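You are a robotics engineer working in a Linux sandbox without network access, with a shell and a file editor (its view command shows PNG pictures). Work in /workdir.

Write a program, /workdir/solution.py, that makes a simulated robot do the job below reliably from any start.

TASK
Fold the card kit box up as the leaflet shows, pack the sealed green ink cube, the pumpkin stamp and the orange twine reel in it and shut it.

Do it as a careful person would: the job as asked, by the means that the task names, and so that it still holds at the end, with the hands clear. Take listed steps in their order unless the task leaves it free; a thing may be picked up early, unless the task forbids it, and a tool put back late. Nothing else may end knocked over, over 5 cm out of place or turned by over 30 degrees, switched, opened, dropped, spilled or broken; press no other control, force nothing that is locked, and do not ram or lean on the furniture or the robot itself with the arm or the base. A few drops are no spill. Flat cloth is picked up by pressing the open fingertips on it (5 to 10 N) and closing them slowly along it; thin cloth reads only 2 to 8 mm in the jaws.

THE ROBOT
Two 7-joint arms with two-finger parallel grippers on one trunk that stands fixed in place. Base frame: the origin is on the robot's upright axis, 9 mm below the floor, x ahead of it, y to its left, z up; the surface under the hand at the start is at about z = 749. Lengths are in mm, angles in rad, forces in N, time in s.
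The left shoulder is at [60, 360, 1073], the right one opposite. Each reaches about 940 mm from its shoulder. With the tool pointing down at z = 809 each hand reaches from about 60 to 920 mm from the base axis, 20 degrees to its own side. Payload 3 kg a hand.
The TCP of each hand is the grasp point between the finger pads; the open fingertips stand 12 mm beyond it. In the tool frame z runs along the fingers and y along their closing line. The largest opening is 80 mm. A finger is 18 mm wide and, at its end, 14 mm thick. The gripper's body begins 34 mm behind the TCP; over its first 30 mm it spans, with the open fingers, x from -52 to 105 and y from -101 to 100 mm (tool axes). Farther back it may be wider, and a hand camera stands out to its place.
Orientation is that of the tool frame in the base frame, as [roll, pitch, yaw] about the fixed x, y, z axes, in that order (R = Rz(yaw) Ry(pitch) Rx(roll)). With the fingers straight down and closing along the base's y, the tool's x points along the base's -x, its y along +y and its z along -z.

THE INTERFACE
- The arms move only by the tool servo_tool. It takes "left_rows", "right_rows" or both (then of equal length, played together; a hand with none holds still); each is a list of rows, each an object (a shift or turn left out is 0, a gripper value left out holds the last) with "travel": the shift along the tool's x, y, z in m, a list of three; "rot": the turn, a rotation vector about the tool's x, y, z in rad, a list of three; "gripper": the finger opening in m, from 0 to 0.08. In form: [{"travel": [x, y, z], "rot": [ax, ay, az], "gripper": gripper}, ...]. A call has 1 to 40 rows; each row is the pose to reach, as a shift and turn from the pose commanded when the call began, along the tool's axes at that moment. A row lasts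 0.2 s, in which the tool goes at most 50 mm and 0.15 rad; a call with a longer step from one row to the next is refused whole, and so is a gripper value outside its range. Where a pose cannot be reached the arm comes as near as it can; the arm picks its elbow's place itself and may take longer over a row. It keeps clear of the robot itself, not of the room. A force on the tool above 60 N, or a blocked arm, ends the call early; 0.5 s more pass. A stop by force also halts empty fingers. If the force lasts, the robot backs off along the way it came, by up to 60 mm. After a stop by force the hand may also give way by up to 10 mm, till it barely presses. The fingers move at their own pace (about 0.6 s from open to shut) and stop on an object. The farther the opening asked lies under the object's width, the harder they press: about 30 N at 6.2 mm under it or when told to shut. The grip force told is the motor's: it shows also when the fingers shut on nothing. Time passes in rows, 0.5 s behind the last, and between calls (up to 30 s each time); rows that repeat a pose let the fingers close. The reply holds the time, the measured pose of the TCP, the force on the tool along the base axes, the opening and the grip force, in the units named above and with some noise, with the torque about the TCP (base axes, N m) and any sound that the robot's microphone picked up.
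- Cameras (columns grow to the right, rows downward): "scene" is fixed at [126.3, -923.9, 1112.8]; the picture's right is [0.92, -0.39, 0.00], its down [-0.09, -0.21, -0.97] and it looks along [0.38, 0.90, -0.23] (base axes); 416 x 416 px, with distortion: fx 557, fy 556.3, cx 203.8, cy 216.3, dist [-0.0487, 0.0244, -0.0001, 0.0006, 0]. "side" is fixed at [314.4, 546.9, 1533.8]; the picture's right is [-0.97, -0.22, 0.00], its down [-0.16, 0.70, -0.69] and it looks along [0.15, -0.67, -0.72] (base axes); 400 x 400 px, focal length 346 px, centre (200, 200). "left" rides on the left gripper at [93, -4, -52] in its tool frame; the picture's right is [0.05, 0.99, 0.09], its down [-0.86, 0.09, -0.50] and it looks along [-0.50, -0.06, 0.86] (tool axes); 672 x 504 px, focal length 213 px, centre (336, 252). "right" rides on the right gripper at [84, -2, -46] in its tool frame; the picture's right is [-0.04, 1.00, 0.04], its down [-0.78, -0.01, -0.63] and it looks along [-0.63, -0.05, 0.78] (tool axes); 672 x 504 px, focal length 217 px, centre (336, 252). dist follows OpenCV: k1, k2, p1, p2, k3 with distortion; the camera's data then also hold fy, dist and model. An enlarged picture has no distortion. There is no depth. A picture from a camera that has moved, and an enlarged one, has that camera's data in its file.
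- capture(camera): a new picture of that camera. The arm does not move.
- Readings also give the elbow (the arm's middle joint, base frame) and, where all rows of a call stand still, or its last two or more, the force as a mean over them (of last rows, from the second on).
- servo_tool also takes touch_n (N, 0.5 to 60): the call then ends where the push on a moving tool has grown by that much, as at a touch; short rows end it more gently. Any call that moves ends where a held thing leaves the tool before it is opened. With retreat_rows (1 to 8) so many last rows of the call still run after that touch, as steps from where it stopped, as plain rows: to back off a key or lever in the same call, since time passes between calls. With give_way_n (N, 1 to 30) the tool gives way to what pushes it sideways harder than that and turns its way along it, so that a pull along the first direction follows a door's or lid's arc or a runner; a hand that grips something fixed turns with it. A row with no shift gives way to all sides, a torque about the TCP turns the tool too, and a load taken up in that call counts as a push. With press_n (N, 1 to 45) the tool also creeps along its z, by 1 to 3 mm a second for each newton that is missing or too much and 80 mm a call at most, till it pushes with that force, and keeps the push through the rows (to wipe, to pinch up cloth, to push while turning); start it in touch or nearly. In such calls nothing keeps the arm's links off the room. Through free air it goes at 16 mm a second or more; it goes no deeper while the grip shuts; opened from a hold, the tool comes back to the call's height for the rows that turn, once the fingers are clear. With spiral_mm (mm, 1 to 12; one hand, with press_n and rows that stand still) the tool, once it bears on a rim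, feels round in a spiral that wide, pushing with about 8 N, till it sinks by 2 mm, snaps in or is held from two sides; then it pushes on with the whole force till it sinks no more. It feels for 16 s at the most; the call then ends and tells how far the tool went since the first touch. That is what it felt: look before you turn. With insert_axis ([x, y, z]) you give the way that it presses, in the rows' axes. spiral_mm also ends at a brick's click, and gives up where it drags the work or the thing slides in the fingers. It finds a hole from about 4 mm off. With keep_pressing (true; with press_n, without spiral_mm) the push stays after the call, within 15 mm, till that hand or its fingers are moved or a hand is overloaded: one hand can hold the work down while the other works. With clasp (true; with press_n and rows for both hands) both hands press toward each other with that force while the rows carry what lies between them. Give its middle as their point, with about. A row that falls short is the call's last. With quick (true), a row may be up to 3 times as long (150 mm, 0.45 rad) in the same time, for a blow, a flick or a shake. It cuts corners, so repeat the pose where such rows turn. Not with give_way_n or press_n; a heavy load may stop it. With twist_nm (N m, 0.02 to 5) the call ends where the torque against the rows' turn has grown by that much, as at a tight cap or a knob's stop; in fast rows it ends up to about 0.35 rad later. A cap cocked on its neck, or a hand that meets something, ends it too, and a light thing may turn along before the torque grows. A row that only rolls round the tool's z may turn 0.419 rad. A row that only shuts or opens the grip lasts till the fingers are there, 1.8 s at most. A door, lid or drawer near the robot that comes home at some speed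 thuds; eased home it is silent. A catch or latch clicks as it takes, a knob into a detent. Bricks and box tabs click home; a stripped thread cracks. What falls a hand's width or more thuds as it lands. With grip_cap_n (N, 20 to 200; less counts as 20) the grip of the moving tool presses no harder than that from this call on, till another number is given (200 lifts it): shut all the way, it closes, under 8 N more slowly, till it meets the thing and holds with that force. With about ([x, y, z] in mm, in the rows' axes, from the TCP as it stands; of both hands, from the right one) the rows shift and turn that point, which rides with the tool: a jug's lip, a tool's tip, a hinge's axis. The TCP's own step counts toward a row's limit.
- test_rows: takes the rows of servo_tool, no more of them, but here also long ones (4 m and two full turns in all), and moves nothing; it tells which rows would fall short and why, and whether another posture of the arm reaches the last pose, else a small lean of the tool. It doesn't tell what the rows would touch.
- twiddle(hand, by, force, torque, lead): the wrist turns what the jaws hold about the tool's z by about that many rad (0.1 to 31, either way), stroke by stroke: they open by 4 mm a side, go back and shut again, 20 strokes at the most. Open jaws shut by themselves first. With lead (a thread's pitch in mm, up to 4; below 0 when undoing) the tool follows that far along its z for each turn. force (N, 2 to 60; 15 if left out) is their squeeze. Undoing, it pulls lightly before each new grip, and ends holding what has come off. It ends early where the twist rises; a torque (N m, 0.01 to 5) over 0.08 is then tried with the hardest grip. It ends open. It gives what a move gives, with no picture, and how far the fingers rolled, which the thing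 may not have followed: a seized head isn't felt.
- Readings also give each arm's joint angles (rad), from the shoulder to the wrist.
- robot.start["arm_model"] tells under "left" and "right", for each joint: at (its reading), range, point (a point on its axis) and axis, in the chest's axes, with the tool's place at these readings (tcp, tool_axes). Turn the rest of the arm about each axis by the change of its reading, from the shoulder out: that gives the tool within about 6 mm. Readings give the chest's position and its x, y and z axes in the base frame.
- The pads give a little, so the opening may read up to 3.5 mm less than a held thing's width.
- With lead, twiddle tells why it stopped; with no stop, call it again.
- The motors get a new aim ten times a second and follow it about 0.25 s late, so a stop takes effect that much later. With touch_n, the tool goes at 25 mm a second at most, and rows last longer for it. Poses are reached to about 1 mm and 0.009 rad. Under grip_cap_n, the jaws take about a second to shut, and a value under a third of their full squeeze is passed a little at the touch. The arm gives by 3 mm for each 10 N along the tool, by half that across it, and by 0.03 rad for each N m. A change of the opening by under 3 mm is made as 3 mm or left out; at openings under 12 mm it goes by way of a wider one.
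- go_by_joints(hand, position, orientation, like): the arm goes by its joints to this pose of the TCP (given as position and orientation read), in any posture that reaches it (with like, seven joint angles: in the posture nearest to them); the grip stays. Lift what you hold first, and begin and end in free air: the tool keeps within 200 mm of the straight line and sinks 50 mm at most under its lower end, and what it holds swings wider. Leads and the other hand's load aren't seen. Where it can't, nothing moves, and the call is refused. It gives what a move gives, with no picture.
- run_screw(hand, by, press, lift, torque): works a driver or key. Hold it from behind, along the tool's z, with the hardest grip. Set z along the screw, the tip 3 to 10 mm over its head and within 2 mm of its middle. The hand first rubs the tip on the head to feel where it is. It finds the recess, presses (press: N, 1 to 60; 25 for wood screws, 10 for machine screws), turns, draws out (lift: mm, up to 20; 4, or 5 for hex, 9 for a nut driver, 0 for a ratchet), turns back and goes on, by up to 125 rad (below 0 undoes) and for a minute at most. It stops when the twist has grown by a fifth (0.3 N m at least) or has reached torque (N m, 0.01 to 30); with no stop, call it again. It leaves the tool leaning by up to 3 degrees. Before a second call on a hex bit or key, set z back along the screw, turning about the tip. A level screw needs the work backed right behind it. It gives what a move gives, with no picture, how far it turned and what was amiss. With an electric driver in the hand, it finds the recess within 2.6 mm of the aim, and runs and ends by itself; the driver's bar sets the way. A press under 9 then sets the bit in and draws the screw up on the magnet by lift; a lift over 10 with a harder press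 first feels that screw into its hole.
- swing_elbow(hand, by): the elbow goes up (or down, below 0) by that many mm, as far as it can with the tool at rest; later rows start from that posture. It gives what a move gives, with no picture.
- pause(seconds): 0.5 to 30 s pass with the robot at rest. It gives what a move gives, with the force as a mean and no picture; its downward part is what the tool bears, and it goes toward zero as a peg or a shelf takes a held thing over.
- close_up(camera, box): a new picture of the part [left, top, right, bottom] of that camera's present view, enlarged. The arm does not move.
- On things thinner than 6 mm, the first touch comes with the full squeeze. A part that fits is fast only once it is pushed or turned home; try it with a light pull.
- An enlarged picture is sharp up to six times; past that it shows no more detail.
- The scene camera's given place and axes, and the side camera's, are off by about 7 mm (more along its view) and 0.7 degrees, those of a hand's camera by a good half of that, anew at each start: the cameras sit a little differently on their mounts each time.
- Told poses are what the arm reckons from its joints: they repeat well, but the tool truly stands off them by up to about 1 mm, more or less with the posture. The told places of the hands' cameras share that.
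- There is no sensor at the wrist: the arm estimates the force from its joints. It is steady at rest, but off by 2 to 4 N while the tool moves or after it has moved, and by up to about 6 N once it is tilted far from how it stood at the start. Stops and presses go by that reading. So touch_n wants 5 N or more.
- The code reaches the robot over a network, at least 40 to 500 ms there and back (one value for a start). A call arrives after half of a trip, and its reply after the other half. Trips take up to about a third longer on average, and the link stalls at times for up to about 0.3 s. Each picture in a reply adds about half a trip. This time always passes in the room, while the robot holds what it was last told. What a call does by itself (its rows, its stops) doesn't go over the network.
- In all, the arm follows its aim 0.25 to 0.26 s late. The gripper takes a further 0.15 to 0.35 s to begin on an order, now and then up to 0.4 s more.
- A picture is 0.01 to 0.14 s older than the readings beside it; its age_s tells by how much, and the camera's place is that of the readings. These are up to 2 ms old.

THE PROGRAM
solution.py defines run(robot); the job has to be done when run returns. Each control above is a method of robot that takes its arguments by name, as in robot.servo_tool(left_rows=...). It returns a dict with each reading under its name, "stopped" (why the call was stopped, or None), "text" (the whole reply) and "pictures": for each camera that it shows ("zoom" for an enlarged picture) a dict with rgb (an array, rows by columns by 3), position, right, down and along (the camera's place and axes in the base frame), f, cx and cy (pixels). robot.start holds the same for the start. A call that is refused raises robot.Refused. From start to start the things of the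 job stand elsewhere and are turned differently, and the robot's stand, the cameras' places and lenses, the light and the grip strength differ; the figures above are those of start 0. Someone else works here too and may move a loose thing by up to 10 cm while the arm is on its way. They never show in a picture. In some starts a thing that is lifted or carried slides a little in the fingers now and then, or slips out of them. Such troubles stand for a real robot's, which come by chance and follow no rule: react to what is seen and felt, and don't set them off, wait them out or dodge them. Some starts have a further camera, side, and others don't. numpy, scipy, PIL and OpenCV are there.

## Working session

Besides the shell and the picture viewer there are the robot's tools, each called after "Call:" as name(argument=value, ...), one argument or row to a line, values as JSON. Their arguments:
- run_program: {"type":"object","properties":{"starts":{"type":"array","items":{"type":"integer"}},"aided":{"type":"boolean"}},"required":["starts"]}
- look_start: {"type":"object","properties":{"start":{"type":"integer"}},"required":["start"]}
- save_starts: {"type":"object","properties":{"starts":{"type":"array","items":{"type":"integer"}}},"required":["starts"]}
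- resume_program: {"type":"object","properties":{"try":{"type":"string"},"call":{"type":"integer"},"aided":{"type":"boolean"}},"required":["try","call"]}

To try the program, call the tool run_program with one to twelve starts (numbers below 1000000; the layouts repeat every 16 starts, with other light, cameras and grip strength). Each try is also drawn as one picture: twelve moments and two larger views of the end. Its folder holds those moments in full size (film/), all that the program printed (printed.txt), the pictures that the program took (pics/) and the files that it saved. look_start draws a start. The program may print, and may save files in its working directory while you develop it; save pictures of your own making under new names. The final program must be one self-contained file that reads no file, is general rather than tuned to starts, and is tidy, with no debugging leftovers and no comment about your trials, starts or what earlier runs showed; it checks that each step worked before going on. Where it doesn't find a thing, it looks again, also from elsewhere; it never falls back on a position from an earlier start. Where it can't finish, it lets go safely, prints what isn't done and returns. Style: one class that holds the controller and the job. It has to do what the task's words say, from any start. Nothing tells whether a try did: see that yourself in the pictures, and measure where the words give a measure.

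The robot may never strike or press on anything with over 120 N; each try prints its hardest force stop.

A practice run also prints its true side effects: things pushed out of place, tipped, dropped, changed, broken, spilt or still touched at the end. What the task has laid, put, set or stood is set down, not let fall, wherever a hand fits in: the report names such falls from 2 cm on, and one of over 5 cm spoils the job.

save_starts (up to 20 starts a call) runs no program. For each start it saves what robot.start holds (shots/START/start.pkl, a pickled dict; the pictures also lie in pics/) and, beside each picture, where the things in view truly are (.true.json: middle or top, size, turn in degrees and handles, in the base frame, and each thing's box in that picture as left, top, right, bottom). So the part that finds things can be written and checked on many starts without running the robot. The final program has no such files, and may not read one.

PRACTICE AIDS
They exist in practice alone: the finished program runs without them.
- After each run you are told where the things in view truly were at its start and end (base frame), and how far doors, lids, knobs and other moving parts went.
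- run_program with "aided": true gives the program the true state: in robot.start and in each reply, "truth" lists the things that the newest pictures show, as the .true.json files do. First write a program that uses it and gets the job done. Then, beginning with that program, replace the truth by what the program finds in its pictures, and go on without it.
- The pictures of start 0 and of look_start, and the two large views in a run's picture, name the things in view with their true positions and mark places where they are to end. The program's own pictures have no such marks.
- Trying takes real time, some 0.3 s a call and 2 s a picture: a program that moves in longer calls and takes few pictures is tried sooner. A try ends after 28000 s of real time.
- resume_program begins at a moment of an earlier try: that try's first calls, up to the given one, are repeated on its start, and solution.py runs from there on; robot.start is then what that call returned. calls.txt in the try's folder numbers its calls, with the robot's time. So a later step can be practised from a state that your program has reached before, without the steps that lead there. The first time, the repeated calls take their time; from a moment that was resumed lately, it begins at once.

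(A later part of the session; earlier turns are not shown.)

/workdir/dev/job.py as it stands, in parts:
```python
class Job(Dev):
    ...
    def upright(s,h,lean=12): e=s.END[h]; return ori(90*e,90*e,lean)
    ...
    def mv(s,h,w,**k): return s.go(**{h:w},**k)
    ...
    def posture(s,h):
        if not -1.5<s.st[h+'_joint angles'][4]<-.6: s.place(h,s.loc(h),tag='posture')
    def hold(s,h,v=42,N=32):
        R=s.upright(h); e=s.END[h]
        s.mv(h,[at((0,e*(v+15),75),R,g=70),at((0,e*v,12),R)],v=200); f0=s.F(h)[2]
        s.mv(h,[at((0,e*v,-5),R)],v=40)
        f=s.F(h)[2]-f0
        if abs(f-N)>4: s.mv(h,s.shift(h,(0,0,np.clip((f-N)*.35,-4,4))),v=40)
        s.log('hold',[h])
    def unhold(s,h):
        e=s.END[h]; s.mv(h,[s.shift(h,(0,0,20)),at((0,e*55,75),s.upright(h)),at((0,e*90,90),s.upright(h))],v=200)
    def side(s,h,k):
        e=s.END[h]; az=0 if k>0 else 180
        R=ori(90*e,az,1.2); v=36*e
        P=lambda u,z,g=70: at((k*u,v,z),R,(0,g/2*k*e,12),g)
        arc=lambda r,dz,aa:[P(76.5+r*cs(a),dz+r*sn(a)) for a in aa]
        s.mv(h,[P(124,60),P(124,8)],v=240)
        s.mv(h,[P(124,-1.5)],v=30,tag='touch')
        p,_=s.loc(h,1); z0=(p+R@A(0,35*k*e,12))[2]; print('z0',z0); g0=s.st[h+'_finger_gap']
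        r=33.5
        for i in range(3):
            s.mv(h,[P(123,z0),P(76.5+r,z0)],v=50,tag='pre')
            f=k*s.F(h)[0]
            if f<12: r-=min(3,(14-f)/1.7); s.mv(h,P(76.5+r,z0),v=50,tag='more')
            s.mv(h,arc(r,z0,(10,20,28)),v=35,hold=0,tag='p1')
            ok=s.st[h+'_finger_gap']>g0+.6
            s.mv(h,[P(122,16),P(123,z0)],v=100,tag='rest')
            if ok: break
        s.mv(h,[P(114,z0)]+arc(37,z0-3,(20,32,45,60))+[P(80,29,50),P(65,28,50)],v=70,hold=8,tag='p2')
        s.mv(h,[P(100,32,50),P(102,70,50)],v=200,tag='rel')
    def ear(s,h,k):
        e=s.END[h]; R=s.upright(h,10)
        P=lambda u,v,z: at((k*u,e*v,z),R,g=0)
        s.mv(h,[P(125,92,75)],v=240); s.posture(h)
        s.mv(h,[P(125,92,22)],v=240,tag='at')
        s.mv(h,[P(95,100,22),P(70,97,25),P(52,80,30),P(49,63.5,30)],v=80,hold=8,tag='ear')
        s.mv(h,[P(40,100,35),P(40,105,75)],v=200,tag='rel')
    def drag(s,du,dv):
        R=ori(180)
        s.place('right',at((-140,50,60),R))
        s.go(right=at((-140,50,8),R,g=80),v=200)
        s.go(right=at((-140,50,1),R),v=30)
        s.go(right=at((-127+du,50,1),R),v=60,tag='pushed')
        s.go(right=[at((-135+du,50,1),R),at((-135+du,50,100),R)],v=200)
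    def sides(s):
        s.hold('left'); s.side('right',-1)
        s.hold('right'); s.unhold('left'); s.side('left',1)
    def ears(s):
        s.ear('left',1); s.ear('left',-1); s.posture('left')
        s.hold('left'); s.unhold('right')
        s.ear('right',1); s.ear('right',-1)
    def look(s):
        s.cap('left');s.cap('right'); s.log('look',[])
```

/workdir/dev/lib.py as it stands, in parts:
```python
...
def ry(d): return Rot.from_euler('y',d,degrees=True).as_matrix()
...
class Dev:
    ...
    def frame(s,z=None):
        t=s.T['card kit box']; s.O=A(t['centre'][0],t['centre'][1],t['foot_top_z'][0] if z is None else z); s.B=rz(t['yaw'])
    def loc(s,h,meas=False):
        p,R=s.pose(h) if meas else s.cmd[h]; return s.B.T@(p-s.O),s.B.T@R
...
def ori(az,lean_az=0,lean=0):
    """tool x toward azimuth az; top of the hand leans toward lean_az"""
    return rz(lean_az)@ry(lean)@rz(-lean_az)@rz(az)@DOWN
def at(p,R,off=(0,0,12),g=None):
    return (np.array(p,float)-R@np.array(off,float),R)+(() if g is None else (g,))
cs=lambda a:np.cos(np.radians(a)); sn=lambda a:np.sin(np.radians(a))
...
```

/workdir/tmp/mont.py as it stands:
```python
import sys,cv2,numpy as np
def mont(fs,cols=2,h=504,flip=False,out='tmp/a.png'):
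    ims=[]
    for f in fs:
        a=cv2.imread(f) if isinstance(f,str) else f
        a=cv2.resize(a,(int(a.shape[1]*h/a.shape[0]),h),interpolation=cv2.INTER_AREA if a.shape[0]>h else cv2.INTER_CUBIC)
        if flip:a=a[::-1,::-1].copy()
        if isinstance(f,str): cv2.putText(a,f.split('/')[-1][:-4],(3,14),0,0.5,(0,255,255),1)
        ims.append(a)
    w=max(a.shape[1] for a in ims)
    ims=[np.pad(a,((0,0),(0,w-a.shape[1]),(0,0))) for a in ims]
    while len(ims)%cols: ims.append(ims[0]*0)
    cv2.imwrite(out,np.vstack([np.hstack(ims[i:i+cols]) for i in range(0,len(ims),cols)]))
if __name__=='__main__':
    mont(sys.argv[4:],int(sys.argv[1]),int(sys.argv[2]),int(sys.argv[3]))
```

```bash
cd /workdir && head -n 18 runs/021_start1/printed.txt; ls runs/021_start1 runs/021_start1/pics
```

```text
2 look: | box[523, 204, 737],1,0
5 hold: l[1.5 43.8 16.6] e[1.5 -0.7 12.7] F[-5.4 2.8 34.4] g69.8 w-1.2 | 
7 touch: r[-89.6 -36.5 14.3] e[-0.3 -0.5 3.1] F[-1.3 -1.4 5.8] g69.8 w-1.0 | box[523, 203, 737],1,0
z0 1.5696471023844296
8 pre: r[-80.6 -36.4 14.7] e[-5.4 -0.4 0.4] F[-12.7 -4.1 2.3] g71.4 w-1.0 | Ls=0 box[524, 204, 737],1,0
9 p1: r[-71.6 -36.7 30.9] e[-0.2 -0.7 0.9] F[-0.9 -0.5 -2.5] g69.8 w-1.0 | Ls=0 box[524, 204, 737],2,0
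10 rest: r[-88. -36. 14.9] e[0.2 0. 0.6] F[-0. -1.5 -0.9] g69.8 w-1.0 | 
11 pre: r[-79.9 -36.1 14.9] e[-4.7 -0.1 0.6] F[-11.4 -4.4 0.8] g71.4 w-1.0 | box[525, 204, 737],2,0
12 more: r[-79.5 -36.2 14.8] e[-5.8 -0.2 0.5] F[-12.9 -5.3 1.4] g71.4 w-1.0 | 
13 p1: r[-70.6 -36.5 29.8] e[-0.7 -0.5 0.5] F[-1.8 -1.3 -1.1] g69.8 w-1.0 | Ls=0
14 rest: r[-88.9 -36.3 14.9] e[-0.7 -0.3 0.6] F[-0. -1. 1.] g69.8 w-1.0 | 
15 pre: r[-79.2 -36. 14.6] e[-5.5 -0. 0.3] F[-12.6 -4.4 3.9] g71.0 w-1.0 | Ls=0
16 p1: r[-75.8 -36. 28.1] e[-5.9 0. -1.2] F[-12.6 -3.8 -0.9] g71.4 w-0.9 | Ls=20 box[526, 204, 737],2,0
17 rest: r[-88.5 -36.3 14.9] e[-0.3 -0.3 0.6] F[-0.2 -1.4 1. ] g69.8 w-1.0 | Ls=4
18 p2: r[-41. -36.5 41.4] e[-0.8 -0.5 0.9] F[-1.5 -0.6 0.2] g49.9 w-0.9 | Ls=5
19 rel: r[-76.9 -36.3 82. ] e[0.3 -0.3 -0.5] F[-0.4 -0.2 -0.7] g49.9 w-0.9 | box[526, 203, 737],2,0
22 hold: r[ 1.3 -45.3 16.6] e[1.3 -0.8 13.9] F[-8.7 -12.5 28.9] g70.6 w-0.9 | 
25 touch: l[90.8 35.2 14.4] e[1.6 -0.8 3.2] F[0. 0.3 5.4] g69.8 w-1.1 | box[526, 205, 737],2,0
runs/021_start1:
calls.txt
film
film.png
pics
printed.txt
solution.py

runs/021_start1/pics:
013_left.json
013_left.png
014_right.json
014_right.png
089_left.json
089_left.png
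090_right.json
090_right.png
```

```bash
cd /workdir
python3 - <<'E'
s=open('dev/job.py').read()
a=s.index("    def side(s"); b=s.index("    def ear(s")
s=s[:a]+'''    def side(s,h,k):
        e=s.END[h]; az=0 if k>0 else 180
        R=ori(90*e,az,3.2); v=94
        P=lambda u,z,g=76: at((k*u,v*e,z),R,(0,g/2*k*e,12),g)
        arc=lambda r,dz,aa:[P(76.5+r*cs(a),dz+r*sn(a)) for a in aa]
        s.mv(h,[P(123,60),P(123,8)],v=240)
        s.mv(h,[P(123,-.3),P(110.5,-.3)],v=30,tag='pre')
        s.mv(h,[P(111,8)],v=35,tag='a')
        s.mv(h,[P(111,16)],v=35,tag='b')
        s.mv(h,[P(106,24),P(97,32)],v=35,tag='c')
        s.mv(h,[P(123,32)],v=100,tag='rest'); v=50
        s.mv(h,[P(124,20),P(124,3)],v=100)
        s.mv(h,[P(114,2)]+arc(37,-2,(20,32,45,60))+[P(80,29,50),P(65,28,50)],v=70,hold=8,tag='p2')
        s.mv(h,[P(100,32,50),P(102,70,50)],v=200,tag='rel')
'''+s[b:]
s=s.replace("v=42,N=32","v=36,N=28").replace("at((0,e*v,-5),R)","at((0,e*v,-4),R)")
s=s.replace("s.hold('right'); s.unhold('left')","s.unhold('left'); s.hold('right')").replace("s.hold('left'); s.unhold('right')","s.unhold('right'); s.hold('left')")
open('dev/job.py','w').write(s)
E
sh dev/mk
```

```text
(no output)
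```

Call:
resume_program(
  try="020_start1",
  call=9,
  aided=true,
)

```text
start 1: the program ran to its end; ended at 103 s after 49 calls; force stops 0; side effects: kit box is still touched; picture: runs/022_start1/film.png
truly, at the start (base frame, mm): card kit box middle [438.0, 200.0, 737.0], turned 0.0 degrees; sealed green ink cube middle [403.0, -104.0, 750.0], turned -125.0 degrees; card kit box inside top [438.0, 202.0, 738.0], turned 0.0 degrees; pumpkin stamp middle [492.0, -105.0, 751.0], turned 155.0 degrees; orange twine reel middle [568.0, -84.0, 752.0], turned -177.0 degrees; card kit box right side middle [535.0, 199.0, 737.0], turned to 0.0 degrees (shut 90.0, open 0.0); card kit box right back ear middle [535.0, 286.0, 737.0], turned to 0.0 degrees (shut 90.0, open 0.0); card kit box right front ear middle [535.0, 111.0, 737.0], turned to -0.0 degrees (shut 90.0, open 0.0); kit box leaflet middle [839.0, 225.0, 868.0], turned -72.0 degrees; kit goods tray middle [489.0, -88.0, 741.0], turned -98.0 degrees; card kit box back wall middle [438.0, 287.0, 737.0], turned to -0.0 degrees (shut 90.0, open 0.0); card kit box front wall middle [438.0, 113.0, 737.0], turned to -0.0 degrees (shut 90.0, open 0.0); card kit box right lid wing middle [526.0, 371.0, 737.0], turned to 0.0 degrees (shut 90.0, open 0.0); card kit box wall top middle [438.0, 89.0, 737.0], turned to -0.0 degrees (shut 90.0, open 0.0); card kit box inner wall middle [437.0, 65.0, 737.0], turned to 0.0 degrees (shut 90.0, open 0.0); card kit box lid middle [439.0, 369.0, 737.0], turned to -0.0 degrees (shut 90.0, open 0.0)
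truly, at the end (base frame, mm): card kit box middle [525.0, 204.0, 737.0], turned 1.0 degrees; sealed green ink cube middle [403.0, -104.0, 750.0], turned -125.0 degrees; card kit box inside top [525.0, 206.0, 738.0], turned 1.0 degrees; pumpkin stamp middle [492.0, -105.0, 751.0], turned 155.0 degrees; orange twine reel middle [568.0, -84.0, 752.0], turned -177.0 degrees; card kit box back wall middle [523.0, 291.0, 737.0], turned to 0.0 degrees (shut 90.0, open 0.0); card kit box wall top middle [528.0, 93.0, 737.0], turned to 0.0 degrees (shut 90.0, open 0.0); card kit box front wall middle [527.0, 117.0, 737.0], turned to 0.0 degrees (shut 90.0, open 0.0); card kit box inner wall middle [528.0, 69.0, 737.0], turned to 0.0 degrees (shut 90.0, open 0.0); card kit box left front ear middle [430.0, 113.0, 737.0], turned to 0.0 degrees (shut 90.0, open 0.0); card kit box right side middle [622.0, 206.0, 737.0], turned to 0.7 degrees (shut 90.0, open 0.0); card kit box left side middle [428.0, 201.0, 737.0], turned to 1.0 degrees (shut 90.0, open 0.0); card kit box right back ear middle [620.0, 293.0, 737.0], turned to -0.0 degrees (shut 90.0, open 0.0); card kit box left back ear middle [426.0, 288.0, 737.0], turned to 0.0 degrees (shut 90.0, open 0.0); card kit box lid middle [521.0, 373.0, 737.0], turned to -0.0 degrees (shut 90.0, open 0.0); card kit box right lid wing middle [608.0, 378.0, 737.0], turned to 0.0 degrees (shut 90.0, open 0.0)
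truly, parts that move: card kit box right side turns from 90 (shut) to 0 (open) degrees: 0 at the start, 0 to 0.7 on the way, 0.7 at the end; card kit box right back ear turns from 90 (shut) to 0 (open) degrees: 0 at the start, -0.1 to 0.2 on the way, -0 at the end; card kit box right front ear turns from 90 (shut) to 0 (open) degrees: -0 at the start, -0 to -0 on the way, 0 at the end; card kit box back wall turns from 90 (shut) to 0 (open) degrees: -0 at the start, -0 to -0 on the way, 0 at the end; card kit box front wall turns from 90 (shut) to 0 (open) degrees: -0 at the start, -0 to -0 on the way, 0 at the end; card kit box right lid wing turns from 90 (shut) to 0 (open) degrees: 0 at the start, 0 to 0 on the way, 0 at the end; card kit box wall top turns from 90 (shut) to 0 (open) degrees: -0 at the start, -0 to -0 on the way, 0 at the end; card kit box inner wall turns from 90 (shut) to 0 (open) degrees: 0 at the start, 0 to 0 on the way, 0 at the end
2 look: | box[523, 204, 737],1,0
5 hold: l[1.5 38.8 16.3] e[1.5 0.3 11.3] F[-7.9 4.8 31.5] g70.2 w-1.2 | Ls=0 box[523, 203, 737],1,0
7 pre: r[-76.7 -94.2 15.2] e[-3.4 -0.2 1.4] F[-8.2 -1.4 3. ] g76.8 w-1.0 | Ls=0 box[524, 203, 737],1,0
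8 a: r[-75.6 -94.5 21.4] e[-1.8 -0.5 -0.7] F[-5.1 -2. -2. ] g76.4 w-1.0 | Ls=4 Lfe=7
9 b: r[-73.9 -94.9 30.5] e[-0.1 -0.9 0.4] F[-1.5 -1.5 -2.7] g76.0 w-1.0 | Ls=1 Lfe=0 box[524, 203, 737],2,0
10 c: r[-60.4 -94.5 46.4] e[-0.6 -0.5 0.3] F[-1.1 -1.8 -1.4] g76.0 w-1.0 | box[524, 203, 737],1,0
11 rest: r[-85.8 -94. 46.6] e[-0. -0. 0.5] F[-0.8 -1.9 -0.5] g76.0 w-1.0 | 
13 p2: r[-41.4 -50.5 42.4] e[-0.7 -0.5 1. ] F[-1.4 -1.2 0.3] g49.9 w-1.0 | Ls=1 box[525, 203, 737],1,0
14 rel: r[-77.4 -49.9 84. ] e[0.3 0.1 0.6] F[-0.6 -1.5 0.3] g49.9 w-0.9 | Ls=1
18 hold: r[ 1.6 -38.8 16.6] e[1.6 -0.3 12.5] F[-5.3 -7.8 23.4] g70.2 w-0.9 | box[524, 203, 737],1,0
20 pre: l[76.6 94.9 15.2] e[3.3 0.9 1.4] F[10.4 1.4 -0.9] g76.8 w-1.1 | Rs=0 Rbe=0 box[524, 204, 737],2,0
21 a: l[74.5 93.7 22.7] e[0.8 -0.3 0.6] F[-0.6 0. -0.9] g76.0 w-1.1 | Rs=1 Rbe=-0
22 b: l[74.4 94.1 30.5] e[0.6 0.1 0.4] F[-1.3 -0.3 0. ] g76.0 w-1.0 | 
23 c: l[61. 93.8 46.5] e[1.3 -0.2 0.4] F[1.4 0.7 -1.9] g76.0 w-1.0 | 
24 rest: l[87.2 94.1 46.4] e[1.4 0.1 0.3] F[-0.8 -1.8 -0.7] g76.0 w-1.0 | 
26 p2: l[41.7 49.6 42.3] e[1. -0.4 0.9] F[0.5 0.1 -1.5] g49.9 w-1.1 | 
27 rel: l[78.9 50.3 84. ] e[1.2 0.3 0.6] F[0.1 0.6 -0.8] g49.9 w-0.9 | 
29 at: l[125.9 93.7 34.6] e[0.9 -0.4 0.8] F[-2.1 -0.3 0.8] g0.0 w-1.0 | box[524, 205, 737],2,0
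30 ear: l[49.8 65.5 42.8] e[0.8 -0. 1. ] F[1.8 0.3 0.5] g0.0 w-1.0 | 
31 rel: l[40.7 107.2 88. ] e[0.7 0.1 1.2] F[0.5 -0.4 -2.4] g0.0 w-0.9 | 
33 at: l[-124.2 93. 34.4] e[0.8 -1.1 0.6] F[0.8 -1.2 2. ] g0.0 w-1.3 | 
34 ear: l[-48.4 65.7 42.4] e[0.6 0.1 0.6] F[-1.3 2.6 -0.4] g0.0 w-1.2 | 
35 rel: l[-39.1 107.3 87.2] e[0.9 0.2 0.4] F[-1.5 -0.7 -0.8] g0.0 w-1.0 | 
39 hold: l[2.4 38.6 16.3] e[2.4 0.1 10.2] F[-7.4 2.4 29.9] g70.2 w-1.1 | Rbe=-0 box[524, 204, 737],2,0
41 at: r[125.4 -94.2 34.6] e[0.4 -0.1 0.8] F[-0.2 0.2 0.1] g0.0 w-0.8 | box[525, 204, 737],2,0
42 ear: r[49.9 -66.4 42.7] e[0.9 -0.8 0.9] F[-0.8 -1.6 -1. ] g0.0 w-0.9 | 
43 rel: r[ 39.9 -107.6 87.4] e[-0.1 -0.5 0.6] F[-0.6 -1.1 -1.2] g0.0 w-0.9 | 
45 at: r[-124. -94.2 33.1] e[1. -0.1 -0.7] F[-0.6 -1.2 0.1] g0.0 w-1.1 | box[525, 204, 737],1,0
46 ear: r[-48.6 -65.8 42.4] e[0.4 -0.2 0.6] F[-0.1 -2.6 -1.1] g0.0 w-1.0 | 
47 rel: r[-40. -107.7 86.6] e[0. -0.6 -0.2] F[0.4 -1.1 -1.4] g0.0 w-0.9 | 
49 look: |
```

```bash
cd /workdir && head -n 8 runs/022_start1/printed.txt
```

```text
2 look: | box[523, 204, 737],1,0
5 hold: l[1.5 38.8 16.3] e[1.5 0.3 11.3] F[-7.9 4.8 31.5] g70.2 w-1.2 | Ls=0 box[523, 203, 737],1,0
7 pre: r[-76.7 -94.2 15.2] e[-3.4 -0.2 1.4] F[-8.2 -1.4 3. ] g76.8 w-1.0 | Ls=0 box[524, 203, 737],1,0
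8 a: r[-75.6 -94.5 21.4] e[-1.8 -0.5 -0.7] F[-5.1 -2. -2. ] g76.4 w-1.0 | Ls=4 Lfe=7
9 b: r[-73.9 -94.9 30.5] e[-0.1 -0.9 0.4] F[-1.5 -1.5 -2.7] g76.0 w-1.0 | Ls=1 Lfe=0 box[524, 203, 737],2,0
10 c: r[-60.4 -94.5 46.4] e[-0.6 -0.5 0.3] F[-1.1 -1.8 -1.4] g76.0 w-1.0 | box[524, 203, 737],1,0
11 rest: r[-85.8 -94. 46.6] e[-0. -0. 0.5] F[-0.8 -1.9 -0.5] g76.0 w-1.0 | 
13 p2: r[-41.4 -50.5 42.4] e[-0.7 -0.5 1. ] F[-1.4 -1.2 0.3] g49.9 w-1.0 | Ls=1 box[525, 203, 737],1,0
```

```bash
cd /workdir; cut -c1-170 runs/013_start1/printed.txt | head -24; echo; cut -c1-170 runs/009_start1/printed.txt | head -24; ls runs/013_start1/pics runs/009_start1/pics | tr '\n' ' '
```

```text
{'stopped': None, 'text': 'every row is in reach', 'every row is in reach': '', 'truth': [{'name': 'card kit box', 'centre': [438.0, 202.0, 737.0], 'size': [153.0, 133.0,
12 0 [None, 0, 10, 5, -5, None]
12 15 [None, None, None, -10, None, None]
12 30 [None, None, None, None, None, None]
25 0 [None, None, None, None, None, None]
25 15 [None, None, None, None, None, None]
25 30 [None, None, None, None, None, None]
40 hold: r[ 0.4 -46.6 17.5] e[0.4 -0.1 9.4] F[-7.2 -8. 38.9] g69.8 | Rs=59 box[438, 202, 737],0,0
42 a: l[-89. 44.6 14.9] e[-0.2 -0.4 1.5] F[2. -2.1 11.5] g69.4 | box[439, 202, 737],0,0
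43 b: l[-84.1 44.9 13.9] e[-6.3 -0.1 0.5] F[-10.7 0.7 17.2] g71.0 rot2 | 
44 4: l[-80.3 45.7 16.4] e[-3.1 0.7 -1.2] F[-10.7 3.8 -1.5] g71.0 | Ls=2 box[440, 202, 737],-1,0
45 8: l[-79.9 46. 18.5] e[-2.9 1. -1.5] F[-9.2 3.3 -1.9] g71.0 | Ls=4
46 16: l[-79. 46.1 22.7] e[-3.1 1.1 -2.1] F[-7.2 2.7 -2.9] g71.0 | Ls=11
47 24: l[-77.5 46.3 27.7] e[-3.2 1.3 -1.7] F[-8.4 2.7 -3.8] g71.0 | Ls=18 box[441, 202, 737],-1,0
48 30: l[-76.1 46.3 30.6] e[-3.5 1.3 -2. ] F[-9.6 2.3 -2.3] g71.0 | Ls=22

2 tab: l[88.3 34.4 14.8] e[0.5 -0.6 1.7] F[-0.6 1. 3.7] g69.8 | box[438, 200, 737],0,0
3 u116: l[83.2 35.3 14.9] e[1.4 0.3 1.3] F[4.2 -0.8 2.2] g70.2 | 
4 u113: l[81.3 35.7 15. ] e[2.5 0.7 1.4] F[7.5 1. 0.4] g71.0 | box[437, 200, 737],0,0
5 a5: l[80.8 36.1 18.3] e[2.6 1.1 0.5] F[8.1 1.1 -2.5] g71.0 | Rs=5
6 a10: l[80.6 36.3 20.6] e[2.7 1.3 -0.3] F[6.3 0.5 -2.6] g71.0 | Rs=8
7 a20: l[79.2 36.3 26.5] e[2.7 1.3 -0.4] F[8.1 2. -1.1] g71.0 | Rs=16
8 a30: l[76.5 36.2 33. ] e[2.5 1.2 0.4] F[8.7 1.9 -1.3] g71.0 | Rs=26
9 a45: l[68.7 35.2 40.1] e[0.2 0.2 0. ] F[1.1 1.8 -1.4] g69.8 | Rs=8 box[437, 201, 737],0,0
10 a60: l[61.3 34.5 45.8] e[0.1 -0.5 0. ] F[1.9 -0.2 -0.6] g69.8 | 
12 back: l[83.7 35.3 43.9] e[-0.1 0.3 -0.2] F[-0.7 -0.8 -1.7] g69.8 | 
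13 wait: l[84. 35.3 24.4] e[0.2 0.3 0.3] F[0.1 0.8 1.5] g69.8 | 
14 in: l[66. 34.8 34.3] e[0.2 -0.2 0.2] F[0.6 -0.2 -1.6] g69.8 | 
15 90: l[44.3 34.9 44.1] e[0.5 -0.1 -0. ] F[1.9 -0.4 -0.5] g69.8 | 
17 back: l[70.9 35. 41.8] e[0.1 0. -0.3] F[-1.6 -1.4 -0.3] g69.8 | 
18 wait: l[70.9 35. 41.9] e[0.1 0. -0.2] F[-1.8 -1.4 -0.1] g69.8 | 
19 120: l[28.7 35.2 42.1] e[-0.1 0.2 -0. ] F[-0.5 -0.5 0.7] g69.8 | 
20 back: l[66. 34.5 41.9] e[0.2 -0.5 -0.2] F[-1.8 -0.4 1.3] g69.8 | 
21 wait: l[66. 34.5 42. ] e[0.2 -0.5 -0.1] F[-1.8 -0.5 1.1] g69.8 | box[438, 201, 737],0,0
runs/009_start1/pics: 020_left.json 020_left.png 027_left.json 027_left.png 037_left.json 037_left.png ls: cannot access 'runs/013_start1/pics': No such file or directory
```

```bash
cd /workdir && cat > dev/run.py <<'E'
def main(d):
    d.look(); d.frame(735.3)
    d.hold('left',42,30)
    h='right'
    for name,R,off,g,z,r in(('out0',ori(270,180,0),(0,-14,12),0,-.5,33),('out3',ori(270,180,2),(0,-14,12),0,0,33),('nar',ori(180),(-8.75,0,12),0,-.5,33),
        ('in3.5',ori(270,180,3.5),(0,35,12),70,-1,35),('in5',ori(270,180,5),(0,35,12),70,-1,35),('in7',ori(270,180,7),(0,20,12),40,-1,35),('in12',ori(270,180,12),(0,20,12),40,-1,35)):
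        v=-70 if name=='nar' else -45
        P=lambda u,z: at((-u,v,z),R,off,g)
        print(name)
        d.mv(h,[P(124,15),P(124,6)],v=150)
        d.mv(h,[P(124,z)],v=40); p,Q=d.loc(h,1); print(' corner',p+Q@off)
        d.mv(h,[P(76.5+r,z)],v=40,tag='pre'); p,Q=d.loc(h,1); print(' corner',p+Q@off)
        d.mv(h,[P(76.5+r,5)],v=20,tag='up')
        d.mv(h,[P(124,8)],v=100)
        if d.T['card kit box left side']['now']>.3: d.mv(h,[P(108,8),P(108,2)],v=50,tag='flat')
E
sh dev/mk
```

```text
(no output)
```

Call:
resume_program(
  try="020_start1",
  call=9,
  aided=true,
)

```text
start 1: the program ran to its end; ended at 77 s after 46 calls; force stops 0; side effects: kit box is still touched; picture: runs/023_start1/film.png
truly, at the start (base frame, mm): card kit box middle [438.0, 200.0, 737.0], turned 0.0 degrees; sealed green ink cube middle [403.0, -104.0, 750.0], turned -125.0 degrees; card kit box inside top [438.0, 202.0, 738.0], turned 0.0 degrees; pumpkin stamp middle [492.0, -105.0, 751.0], turned 155.0 degrees; orange twine reel middle [568.0, -84.0, 752.0], turned -177.0 degrees; card kit box right side middle [535.0, 199.0, 737.0], turned to 0.0 degrees (shut 90.0, open 0.0); card kit box right back ear middle [535.0, 286.0, 737.0], turned to 0.0 degrees (shut 90.0, open 0.0); card kit box right front ear middle [535.0, 111.0, 737.0], turned to -0.0 degrees (shut 90.0, open 0.0); kit box leaflet middle [839.0, 225.0, 868.0], turned -72.0 degrees; kit goods tray middle [489.0, -88.0, 741.0], turned -98.0 degrees; card kit box back wall middle [438.0, 287.0, 737.0], turned to -0.0 degrees (shut 90.0, open 0.0); card kit box front wall middle [438.0, 113.0, 737.0], turned to -0.0 degrees (shut 90.0, open 0.0); card kit box right lid wing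 middle [526.0, 371.0, 737.0], turned to 0.0 degrees (shut 90.0, open 0.0); card kit box wall top middle [438.0, 89.0, 737.0], turned to -0.0 degrees (shut 90.0, open 0.0); card kit box inner wall middle [437.0, 65.0, 737.0], turned to 0.0 degrees (shut 90.0, open 0.0); card kit box lid middle [439.0, 369.0, 737.0], turned to -0.0 degrees (shut 90.0, open 0.0)
truly, at the end (base frame, mm): card kit box middle [526.0, 203.0, 737.0], turned 2.0 degrees; sealed green ink cube middle [403.0, -104.0, 750.0], turned -125.0 degrees; card kit box inside top [526.0, 205.0, 738.0], turned 2.0 degrees; pumpkin stamp middle [492.0, -105.0, 751.0], turned 155.0 degrees; orange twine reel middle [568.0, -84.0, 752.0], turned -177.0 degrees; card kit box back wall middle [523.0, 290.0, 737.0], turned to 0.0 degrees (shut 90.0, open 0.0); card kit box left side middle [429.0, 200.0, 737.0], turned to 0.0 degrees (shut 90.0, open 0.0); card kit box left front ear middle [432.0, 111.0, 737.0], turned to 0.1 degrees (shut 90.0, open 0.0); card kit box right back ear middle [620.0, 292.0, 737.0], turned to 0.0 degrees (shut 90.0, open 0.0); card kit box right side middle [623.0, 206.0, 737.0], turned to 0.0 degrees (shut 90.0, open 0.0); card kit box left back ear middle [427.0, 287.0, 737.0], turned to 0.1 degrees (shut 90.0, open 0.0); card kit box front wall middle [529.0, 116.0, 737.0], turned to -0.0 degrees (shut 90.0, open 0.0); card kit box lid middle [521.0, 372.0, 737.0], turned to -0.0 degrees (shut 90.0, open 0.0); card kit box wall top middle [529.0, 92.0, 737.0], turned to 0.0 degrees (shut 90.0, open 0.0); card kit box inner wall middle [530.0, 68.0, 737.0], turned to 0.0 degrees (shut 90.0, open 0.0); card kit box right lid wing middle [608.0, 377.0, 737.0], turned to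 0.0 degrees (shut 90.0, open 0.0)
truly, parts that move: card kit box right side turns from 90 (shut) to 0 (open) degrees: 0 at the start, 0 to 0 on the way, 0 at the end; card kit box right back ear turns from 90 (shut) to 0 (open) degrees: 0 at the start, 0 to 0 on the way, 0 at the end; card kit box right front ear turns from 90 (shut) to 0 (open) degrees: -0 at the start, -0 to -0 on the way, 0 at the end; card kit box back wall turns from 90 (shut) to 0 (open) degrees: -0 at the start, -0 to -0 on the way, 0 at the end; card kit box front wall turns from 90 (shut) to 0 (open) degrees: -0 at the start, -0 to -0 on the way, -0 at the end; card kit box right lid wing turns from 90 (shut) to 0 (open) degrees: 0 at the start, 0 to 0 on the way, 0 at the end; card kit box wall top turns from 90 (shut) to 0 (open) degrees: -0 at the start, -0 to -0 on the way, 0 at the end; card kit box inner wall turns from 90 (shut) to 0 (open) degrees: 0 at the start, 0 to 0 on the way, 0 at the end
2 look: | box[523, 204, 737],1,0
5 hold: l[1.2 43.9 16.4] e[1.2 -0.6 11.4] F[-5.9 3. 31.3] g70.2 w-1.2 | Ls=0
out0
 corner [-124.4  -45.6    0.6]
8 pre: r[-129.4 -45.4 12.6] e[-5.9 -0.4 1.1] F[-13.7 -3.6 4.6] g0.0 w-1.0 | Ls=0 box[524, 203, 737],1,0
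 corner [-115.5  -45.4    0.5]
9 up: r[-127.2 -46.1 15.3] e[-3.7 -1.1 -1.7] F[-9.1 -2.5 -1.7] g0.0 w-1.0 | Ls=4 box[525, 203, 737],2,0
11 flat: r[-121.7 -45.2 15.4] e[0.3 -0.2 1.4] F[0.1 -2.6 3.9] g0.0 w-1.0 | Ls=-0 Lbe=0
out3
 corner [-124.3  -45.1    1.5]
14 pre: r[-127.7 -44.5 13.1] e[-3.8 0.5 1.6] F[-8.9 -2.2 3.3] g0.0 w-1.0 | box[526, 203, 737],2,0
 corner [-113.3  -44.5    1.6]
15 up: r[-127.1 -44.8 15.5] e[-3.2 0.2 -1. ] F[-7.7 -0.8 -2. ] g0.0 w-1.0 | Ls=4
17 flat: r[-122.6 -45.2 14.9] e[-0.2 -0.2 1.4] F[-1.2 -3.3 4.3] g0.0 w-1.0 | Ls=-0
nar
 corner [-124.3  -70.7    0.4]
20 pre: r[-122.1 -70.2 12.5] e[-3.9 -0.2 1. ] F[-11.4 -3.9 4.2] g0.0 w-0.7 | 
 corner [-113.5  -70.2    0.4]
21 up: r[-121.8 -70.1 15.5] e[-3.6 -0.1 -1.5] F[-7.7 -2.3 -2.8] g0.0 w-0.7 | Ls=4
23 flat: r[-116.3 -70.3 15.4] e[0.4 -0.3 1.4] F[-0.2 -1.8 1.9] g0.0 w-0.7 | Ls=-0
in3.5
 corner [-124.4  -45.3    1.5]
26 pre: r[-79.3 -45. 15.1] e[-2. -0. 2.] F[-4.6 -2.6 6. ] g71.0 w-1.0 | 
 corner [-113.6  -45.1    1.3]
27 up: r[-79.1 -45.1 18.5] e[-1.8 -0.1 -0.6] F[-3.4 -0. -1.9] g71.0 w-1.0 | Ls=4
29 flat: r[-73.5 -45.8 17.7] e[0.3 -0.8 1.6] F[-0.7 -2.1 3.2] g70.2 w-1.0 | Ls=-0 Lfe=0
in5
 corner [-124.6  -44.6    1.8]
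32 pre: r[-79.2 -45.3 16.3] e[-1.5 -0.3 2.3] F[-6.6 -2. 4.9] g71.0 w-1.0 | 
 corner [-113.2  -45.3    1.7]
33 up: r[-79.2 -45.4 18.8] e[-1.5 -0.4 -1.2] F[-5.8 -1.8 -1.9] g71.0 w-1.0 | Ls=3
35 flat: r[-73.7 -45.9 18.7] e[0.5 -0.9 1.7] F[-0.1 -4.1 4.1] g70.2 w-1.0 | Ls=-0
in7
 corner [-124.2  -45.6    2.2]
38 pre: r[-94.9 -44.9 16.1] e[-1.8 0.1 2.8] F[-6.7 -2.8 8.3] g40.6 w-1.1 | 
 corner [-113.4  -44.8    1.9]
39 up: r[-95.1 -45. 18.3] e[-2. -0. -1.] F[-5.7 -0.1 -0.8] g40.6 w-1.1 | Ls=2
41 flat: r[-89.7 -45. 18.5] e[-0.1 -0. 2.2] F[-1.9 -3.6 3.4] g40.2 w-1.1 | Ls=-0
in12
 corner [-123.6  -45.2    3.5]
44 pre: r[-97.6 -45.4 19.2] e[-3.2 -0.4 4.3] F[-9.8 -4.6 10.6] g41.0 w-1.2 | 
 corner [-114.9  -45.5    3.5]
45 up: r[-94.3 -45. 21.4] e[0.1 0. 0.5] F[-1.6 -0.7 -1.1] g40.2 w-1.2 |
```

```bash
cd /workdir
python3 - <<'E'
s=open('dev/job.py').read()
a=s.index("    def side(s"); b=s.index("    def ear(s")
s=s[:a]+'''    def side(s,h,k):
        e=s.END[h]
        R=ori(90*e); v=45
        P=lambda u,z: at((k*(u+14),v*e,z),R,g=0)
        arc=lambda r,dz,aa:[P(76.5+r*cs(a),dz+r*sn(a)) for a in aa]
        s.mv(h,[P(124,60),P(124,8)],v=240)
        s.mv(h,[P(123,-.5),P(111,-.5)],v=30,tag='pre')
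        s.mv(h,arc(35,0,(10,20,30)),v=16,hold=1,tag='p1')
        s.mv(h,[P(122,14),P(123,.5)],v=100,tag='rest')
        s.mv(h,[P(114,.5)]+arc(37,-3,(20,32,45,60))+[P(80,29),P(65,28)],v=40,hold=8,tag='p2')
        s.mv(h,[P(100,32),P(102,70)],v=200,tag='rel')
'''+s[b:]
s=s.replace("v=36,N=28","v=40,N=28")
open('dev/job.py','w').write(s)
E
cat > dev/run.py <<'E'
def main(d):
    d.look(); d.frame(735.3)
    d.sides()
    d.ears()
    d.look()
E
sh dev/mk
```

```text
(no output)
```

Call:
resume_program(
  try="020_start1",
  call=9,
  aided=true,
)

```text
start 1: the program ran to its end; ended at 47 s after 18 calls; force stops 1, the hardest at 60 N; side effects: kit box is still touched; picture: runs/024_start1/film.png
truly, at the start (base frame, mm): card kit box middle [438.0, 200.0, 737.0], turned 0.0 degrees; sealed green ink cube middle [403.0, -104.0, 750.0], turned -125.0 degrees; card kit box inside top [438.0, 202.0, 738.0], turned 0.0 degrees; pumpkin stamp middle [492.0, -105.0, 751.0], turned 155.0 degrees; orange twine reel middle [568.0, -84.0, 752.0], turned -177.0 degrees; card kit box right side middle [535.0, 199.0, 737.0], turned to 0.0 degrees (shut 90.0, open 0.0); card kit box right back ear middle [535.0, 286.0, 737.0], turned to 0.0 degrees (shut 90.0, open 0.0); card kit box right front ear middle [535.0, 111.0, 737.0], turned to -0.0 degrees (shut 90.0, open 0.0); kit box leaflet middle [839.0, 225.0, 868.0], turned -72.0 degrees; kit goods tray middle [489.0, -88.0, 741.0], turned -98.0 degrees; card kit box back wall middle [438.0, 287.0, 737.0], turned to -0.0 degrees (shut 90.0, open 0.0); card kit box front wall middle [438.0, 113.0, 737.0], turned to -0.0 degrees (shut 90.0, open 0.0); card kit box right lid wing middle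 [526.0, 371.0, 737.0], turned to 0.0 degrees (shut 90.0, open 0.0); card kit box wall top middle [438.0, 89.0, 737.0], turned to -0.0 degrees (shut 90.0, open 0.0); card kit box inner wall middle [437.0, 65.0, 737.0], turned to 0.0 degrees (shut 90.0, open 0.0); card kit box lid middle [439.0, 369.0, 737.0], turned to -0.0 degrees (shut 90.0, open 0.0)
truly, at the end (base frame, mm): card kit box middle [526.0, 204.0, 737.0], turned 2.0 degrees; sealed green ink cube middle [403.0, -104.0, 750.0], turned -125.0 degrees; card kit box inside top [526.0, 206.0, 738.0], turned 2.0 degrees; pumpkin stamp middle [492.0, -105.0, 751.0], turned 155.0 degrees; orange twine reel middle [568.0, -84.0, 752.0], turned -177.0 degrees; card kit box front wall middle [528.0, 117.0, 737.0], turned to 0.0 degrees (shut 90.0, open 0.0); card kit box right side middle [623.0, 207.0, 737.0], turned to 0.0 degrees (shut 90.0, open 0.0); card kit box right back ear middle [620.0, 293.0, 737.0], turned to 0.0 degrees (shut 90.0, open 0.0); card kit box wall top middle [529.0, 93.0, 737.0], turned to 0.0 degrees (shut 90.0, open 0.0); card kit box inner wall middle [530.0, 69.0, 737.0], turned to 0.0 degrees (shut 90.0, open 0.0); card kit box left side middle [437.0, 201.0, 754.0], turned to 55.2 degrees (shut 90.0, open 0.0); card kit box left front ear middle [440.0, 113.0, 754.0], turned to 0.0 degrees (shut 90.0, open 0.0); card kit box right front ear middle [625.0, 118.0, 737.0], turned to 0.0 degrees (shut 90.0, open 0.0); card kit box back wall middle [523.0, 291.0, 737.0], turned to -0.0 degrees (shut 90.0, open 0.0); card kit box right lid wing middle [608.0, 378.0, 737.0], turned to 0.0 degrees (shut 90.0, open 0.0); card kit box left back ear middle [435.0, 288.0, 754.0], turned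 to 0.1 degrees (shut 90.0, open 0.0)
truly, parts that move: card kit box right side turns from 90 (shut) to 0 (open) degrees: 0 at the start, 0 to 0 on the way, 0 at the end; card kit box right back ear turns from 90 (shut) to 0 (open) degrees: 0 at the start, 0 to 0 on the way, 0 at the end; card kit box right front ear turns from 90 (shut) to 0 (open) degrees: -0 at the start, -0 to -0 on the way, 0 at the end; card kit box back wall turns from 90 (shut) to 0 (open) degrees: -0 at the start, -0 to -0 on the way, -0 at the end; card kit box front wall turns from 90 (shut) to 0 (open) degrees: -0 at the start, -0 to -0 on the way, 0 at the end; card kit box right lid wing turns from 90 (shut) to 0 (open) degrees: 0 at the start, 0 to 0 on the way, 0 at the end; card kit box wall top turns from 90 (shut) to 0 (open) degrees: -0 at the start, -0 to -0 on the way, 0 at the end; card kit box inner wall turns from 90 (shut) to 0 (open) degrees: 0 at the start, 0 to 0 on the way, 0 at the end
2 look: | box[523, 204, 737],1,0
5 hold: l[0.7 42.2 16.4] e[0.7 -0.3 11. ] F[-6.5 2.9 28.4] g69.8 w-1.2 | 
7 pre: r[-129.1 -45.7 12.5] e[-4.1 -0.7 1. ] F[-11.7 -4.3 5.9] g0.0 w-1.0 | Lbe=0 box[524, 203, 737],1,0
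8 p1: r[-124.6 -46.3 27.4] e[-3.8 -1.3 -2.1] F[-9.6 -4. -3.3] g0.0 w-1.0 | Ls=21 box[526, 203, 737],2,0
9 rest: r[-137.3 -45.1 12.6] e[-0.3 -0.1 0.1] F[0.2 -1.9 2.5] g0.0 w-1.0 | Ls=5
10 p2: r[-80.3 -44.4 42.3] e[-1.3 0.6 2.3] F[-5.6 0.4 4.3] g0.0 w-0.9 | Ls=104
11 rel: r[-117.3 -45.8 82.2] e[-1.3 -0.8 0.2] F[-0.2 -1.4 -0.2] g0.0 w-0.9 | Ls=55
15 hold: r[ 0.9 -42.2 16.7] e[0.9 0.3 12.4] F[-5.4 -7.9 24.8] g70.6 w-0.9 | box[526, 204, 737],2,0
  ! ['stopped in row 6 (left hand): the force on the tool passed its limit at 60 N (the readings are from after the stop); the commanded pose is now the measured one']
16 ABORT: l[138.7 44.2 21.3] e[0.7 -0.8 1.3] F[0.9 -1.9 -2.3] g0.0 w-1.1 el[334.0, 487.1, 1198.0] q[-0.64, 1.0, 0.85, 1.87, -1.06, 0.8, -0.75] r[ 1.1 -41.7 17.2] e[1.1 0.8 12.9] F[-1.5 0.1 0.3] g70.6 w-0.9 el[359.8, -260.0, 1153.8] q[0.14, 1.13, 0.79, 1.6, -0.93, 0.66, -0.31] | 
18 look: |
```

```bash
cd /workdir && ls runs/024_start1/film runs/024_start1/pics; python3 tmp/mont.py 3 480 0 $(ls runs/024_start1/film/* | tail -2) $(ls runs/024_start1/pics/*left.png | tail -1)
```

```text
runs/024_start1/film:
00_14s.png
01_14s.png
02_21s.png
03_21s.png
04_27s.png
05_27s.png
06_36s.png
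07_36s.png
08_42s.png
09_42s.png
10_47s.png
11_47s.png

runs/024_start1/pics:
014_left.json
014_left.png
015_right.json
015_right.png
034_left.json
034_left.png
035_right.json
035_right.png
```

View /workdir/tmp/a.png

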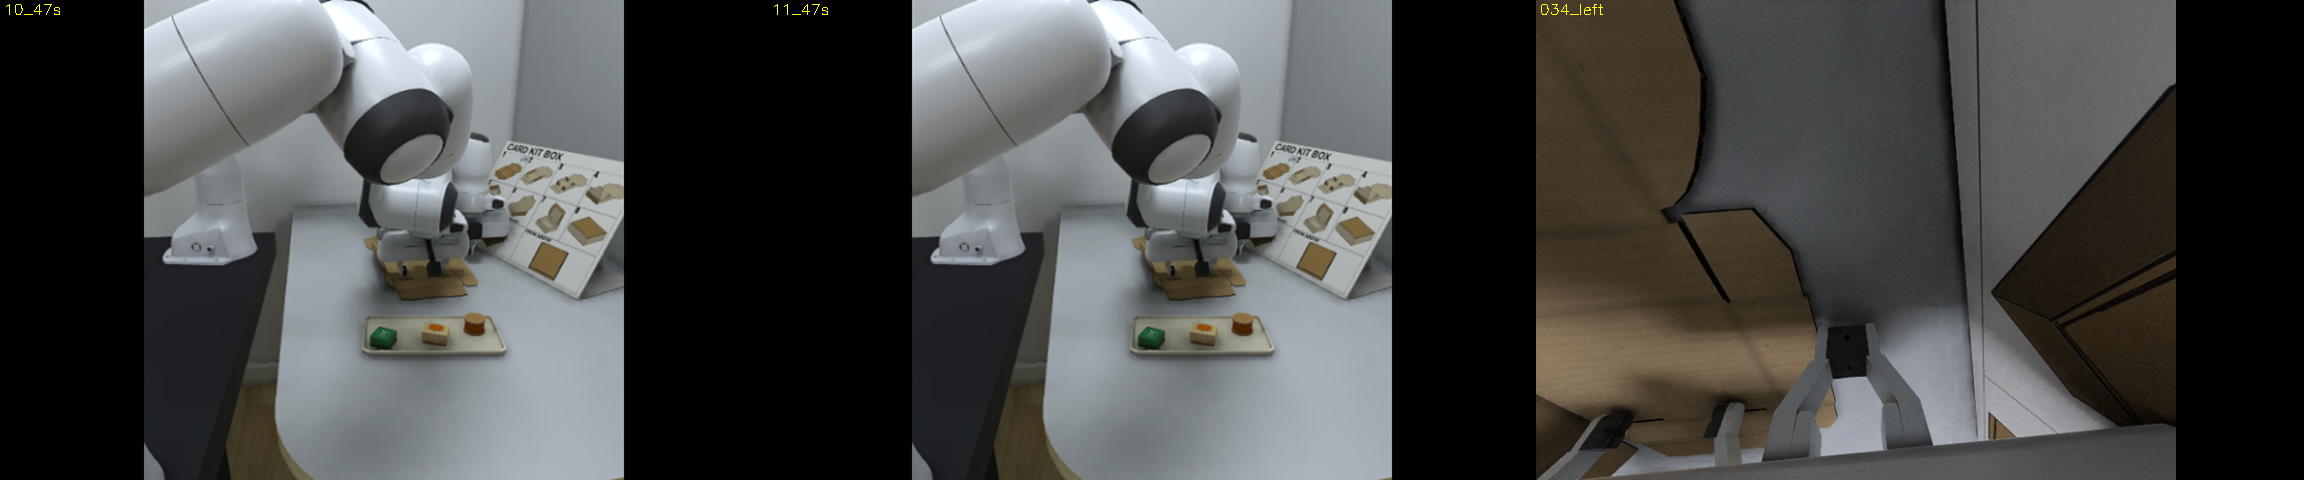

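```bash
cd /workdir
python3 - <<'E'
s=open('dev/job.py').read()
a=s.index("    def side(s"); b=s.index("    def drag(s")
s=s[:a]+'''    def side(s,h,k):
        e=s.END[h]; v=45
        if k<0: P=lambda u,z,g=0: at((k*(u+14),v*e,z),ori(90*e),g=0)
        else: P=lambda u,z,g=70: at((u,v*e,z-.3),ori(90*e,0,4.5),(0,g/2*e,12),g)
        arc=lambda r,dz,aa:[P(76.5+r*cs(a),dz+r*sn(a)) for a in aa]
        s.mv(h,[P(124,60),P(124,8)],v=240)
        s.mv(h,[P(123,-.5),P(111.5,-.5)],v=30,tag='pre')
        s.mv(h,arc(35,0,(10,20,32)),v=16,hold=1,tag='p1')
        s.mv(h,[P(122,14),P(123,.5)],v=100,tag='rest')
        s.mv(h,[P(114,.5)]+arc(37,-3,(20,32,45,60))+[P(80,29,50),P(63,27,50)],v=40,hold=8,tag='p2')
        s.mv(h,[P(100,32,50),P(102,70,50)],v=200,tag='rel')
    def ear(s,h,k):
        e=s.END[h]; R=s.upright(h,10)
        P=lambda u,v,z,t=0: at((k*u,e*v,z),ry(-t)@R,g=0)
        t=12*(k>0)
        s.mv(h,[P(122,92,75,t)],v=240); s.posture(h)
        s.mv(h,[P(122,92,22,t)],v=240)
        s.mv(h,[P(95,100,22,t/2),P(70,97,25),P(52,80,30),P(49,63.5,30)],v=80,hold=8,tag='ear')
        s.mv(h,[P(40,100,35),P(40,105,75)],v=200,tag='rel')
'''+s[b:]
s=s.replace("s.hold('left'); s.side('right',-1)\n        s.unhold('left'); s.hold('right'); s.side('left',1)","s.hold('left'); s.side('right',-1)\n        s.unhold('left'); s.hold('right'); s.side('left',1)")
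open('dev/job.py','w').write(s)
E
cat > dev/run.py <<'E'
def main(d):
    d.look(); d.frame(735.3)
    d.unhold('left'); d.hold('right'); d.side('left',1)
    d.ears()
    d.look()
E
sh dev/mk; sed -n 18,22p runs/024_start1/calls.txt
```

```text
18 31.1 s servo_tool
19 36.1 s servo_tool
20 37.4 s servo_tool
21 39.0 s servo_tool
22 41.0 s servo_tool
```

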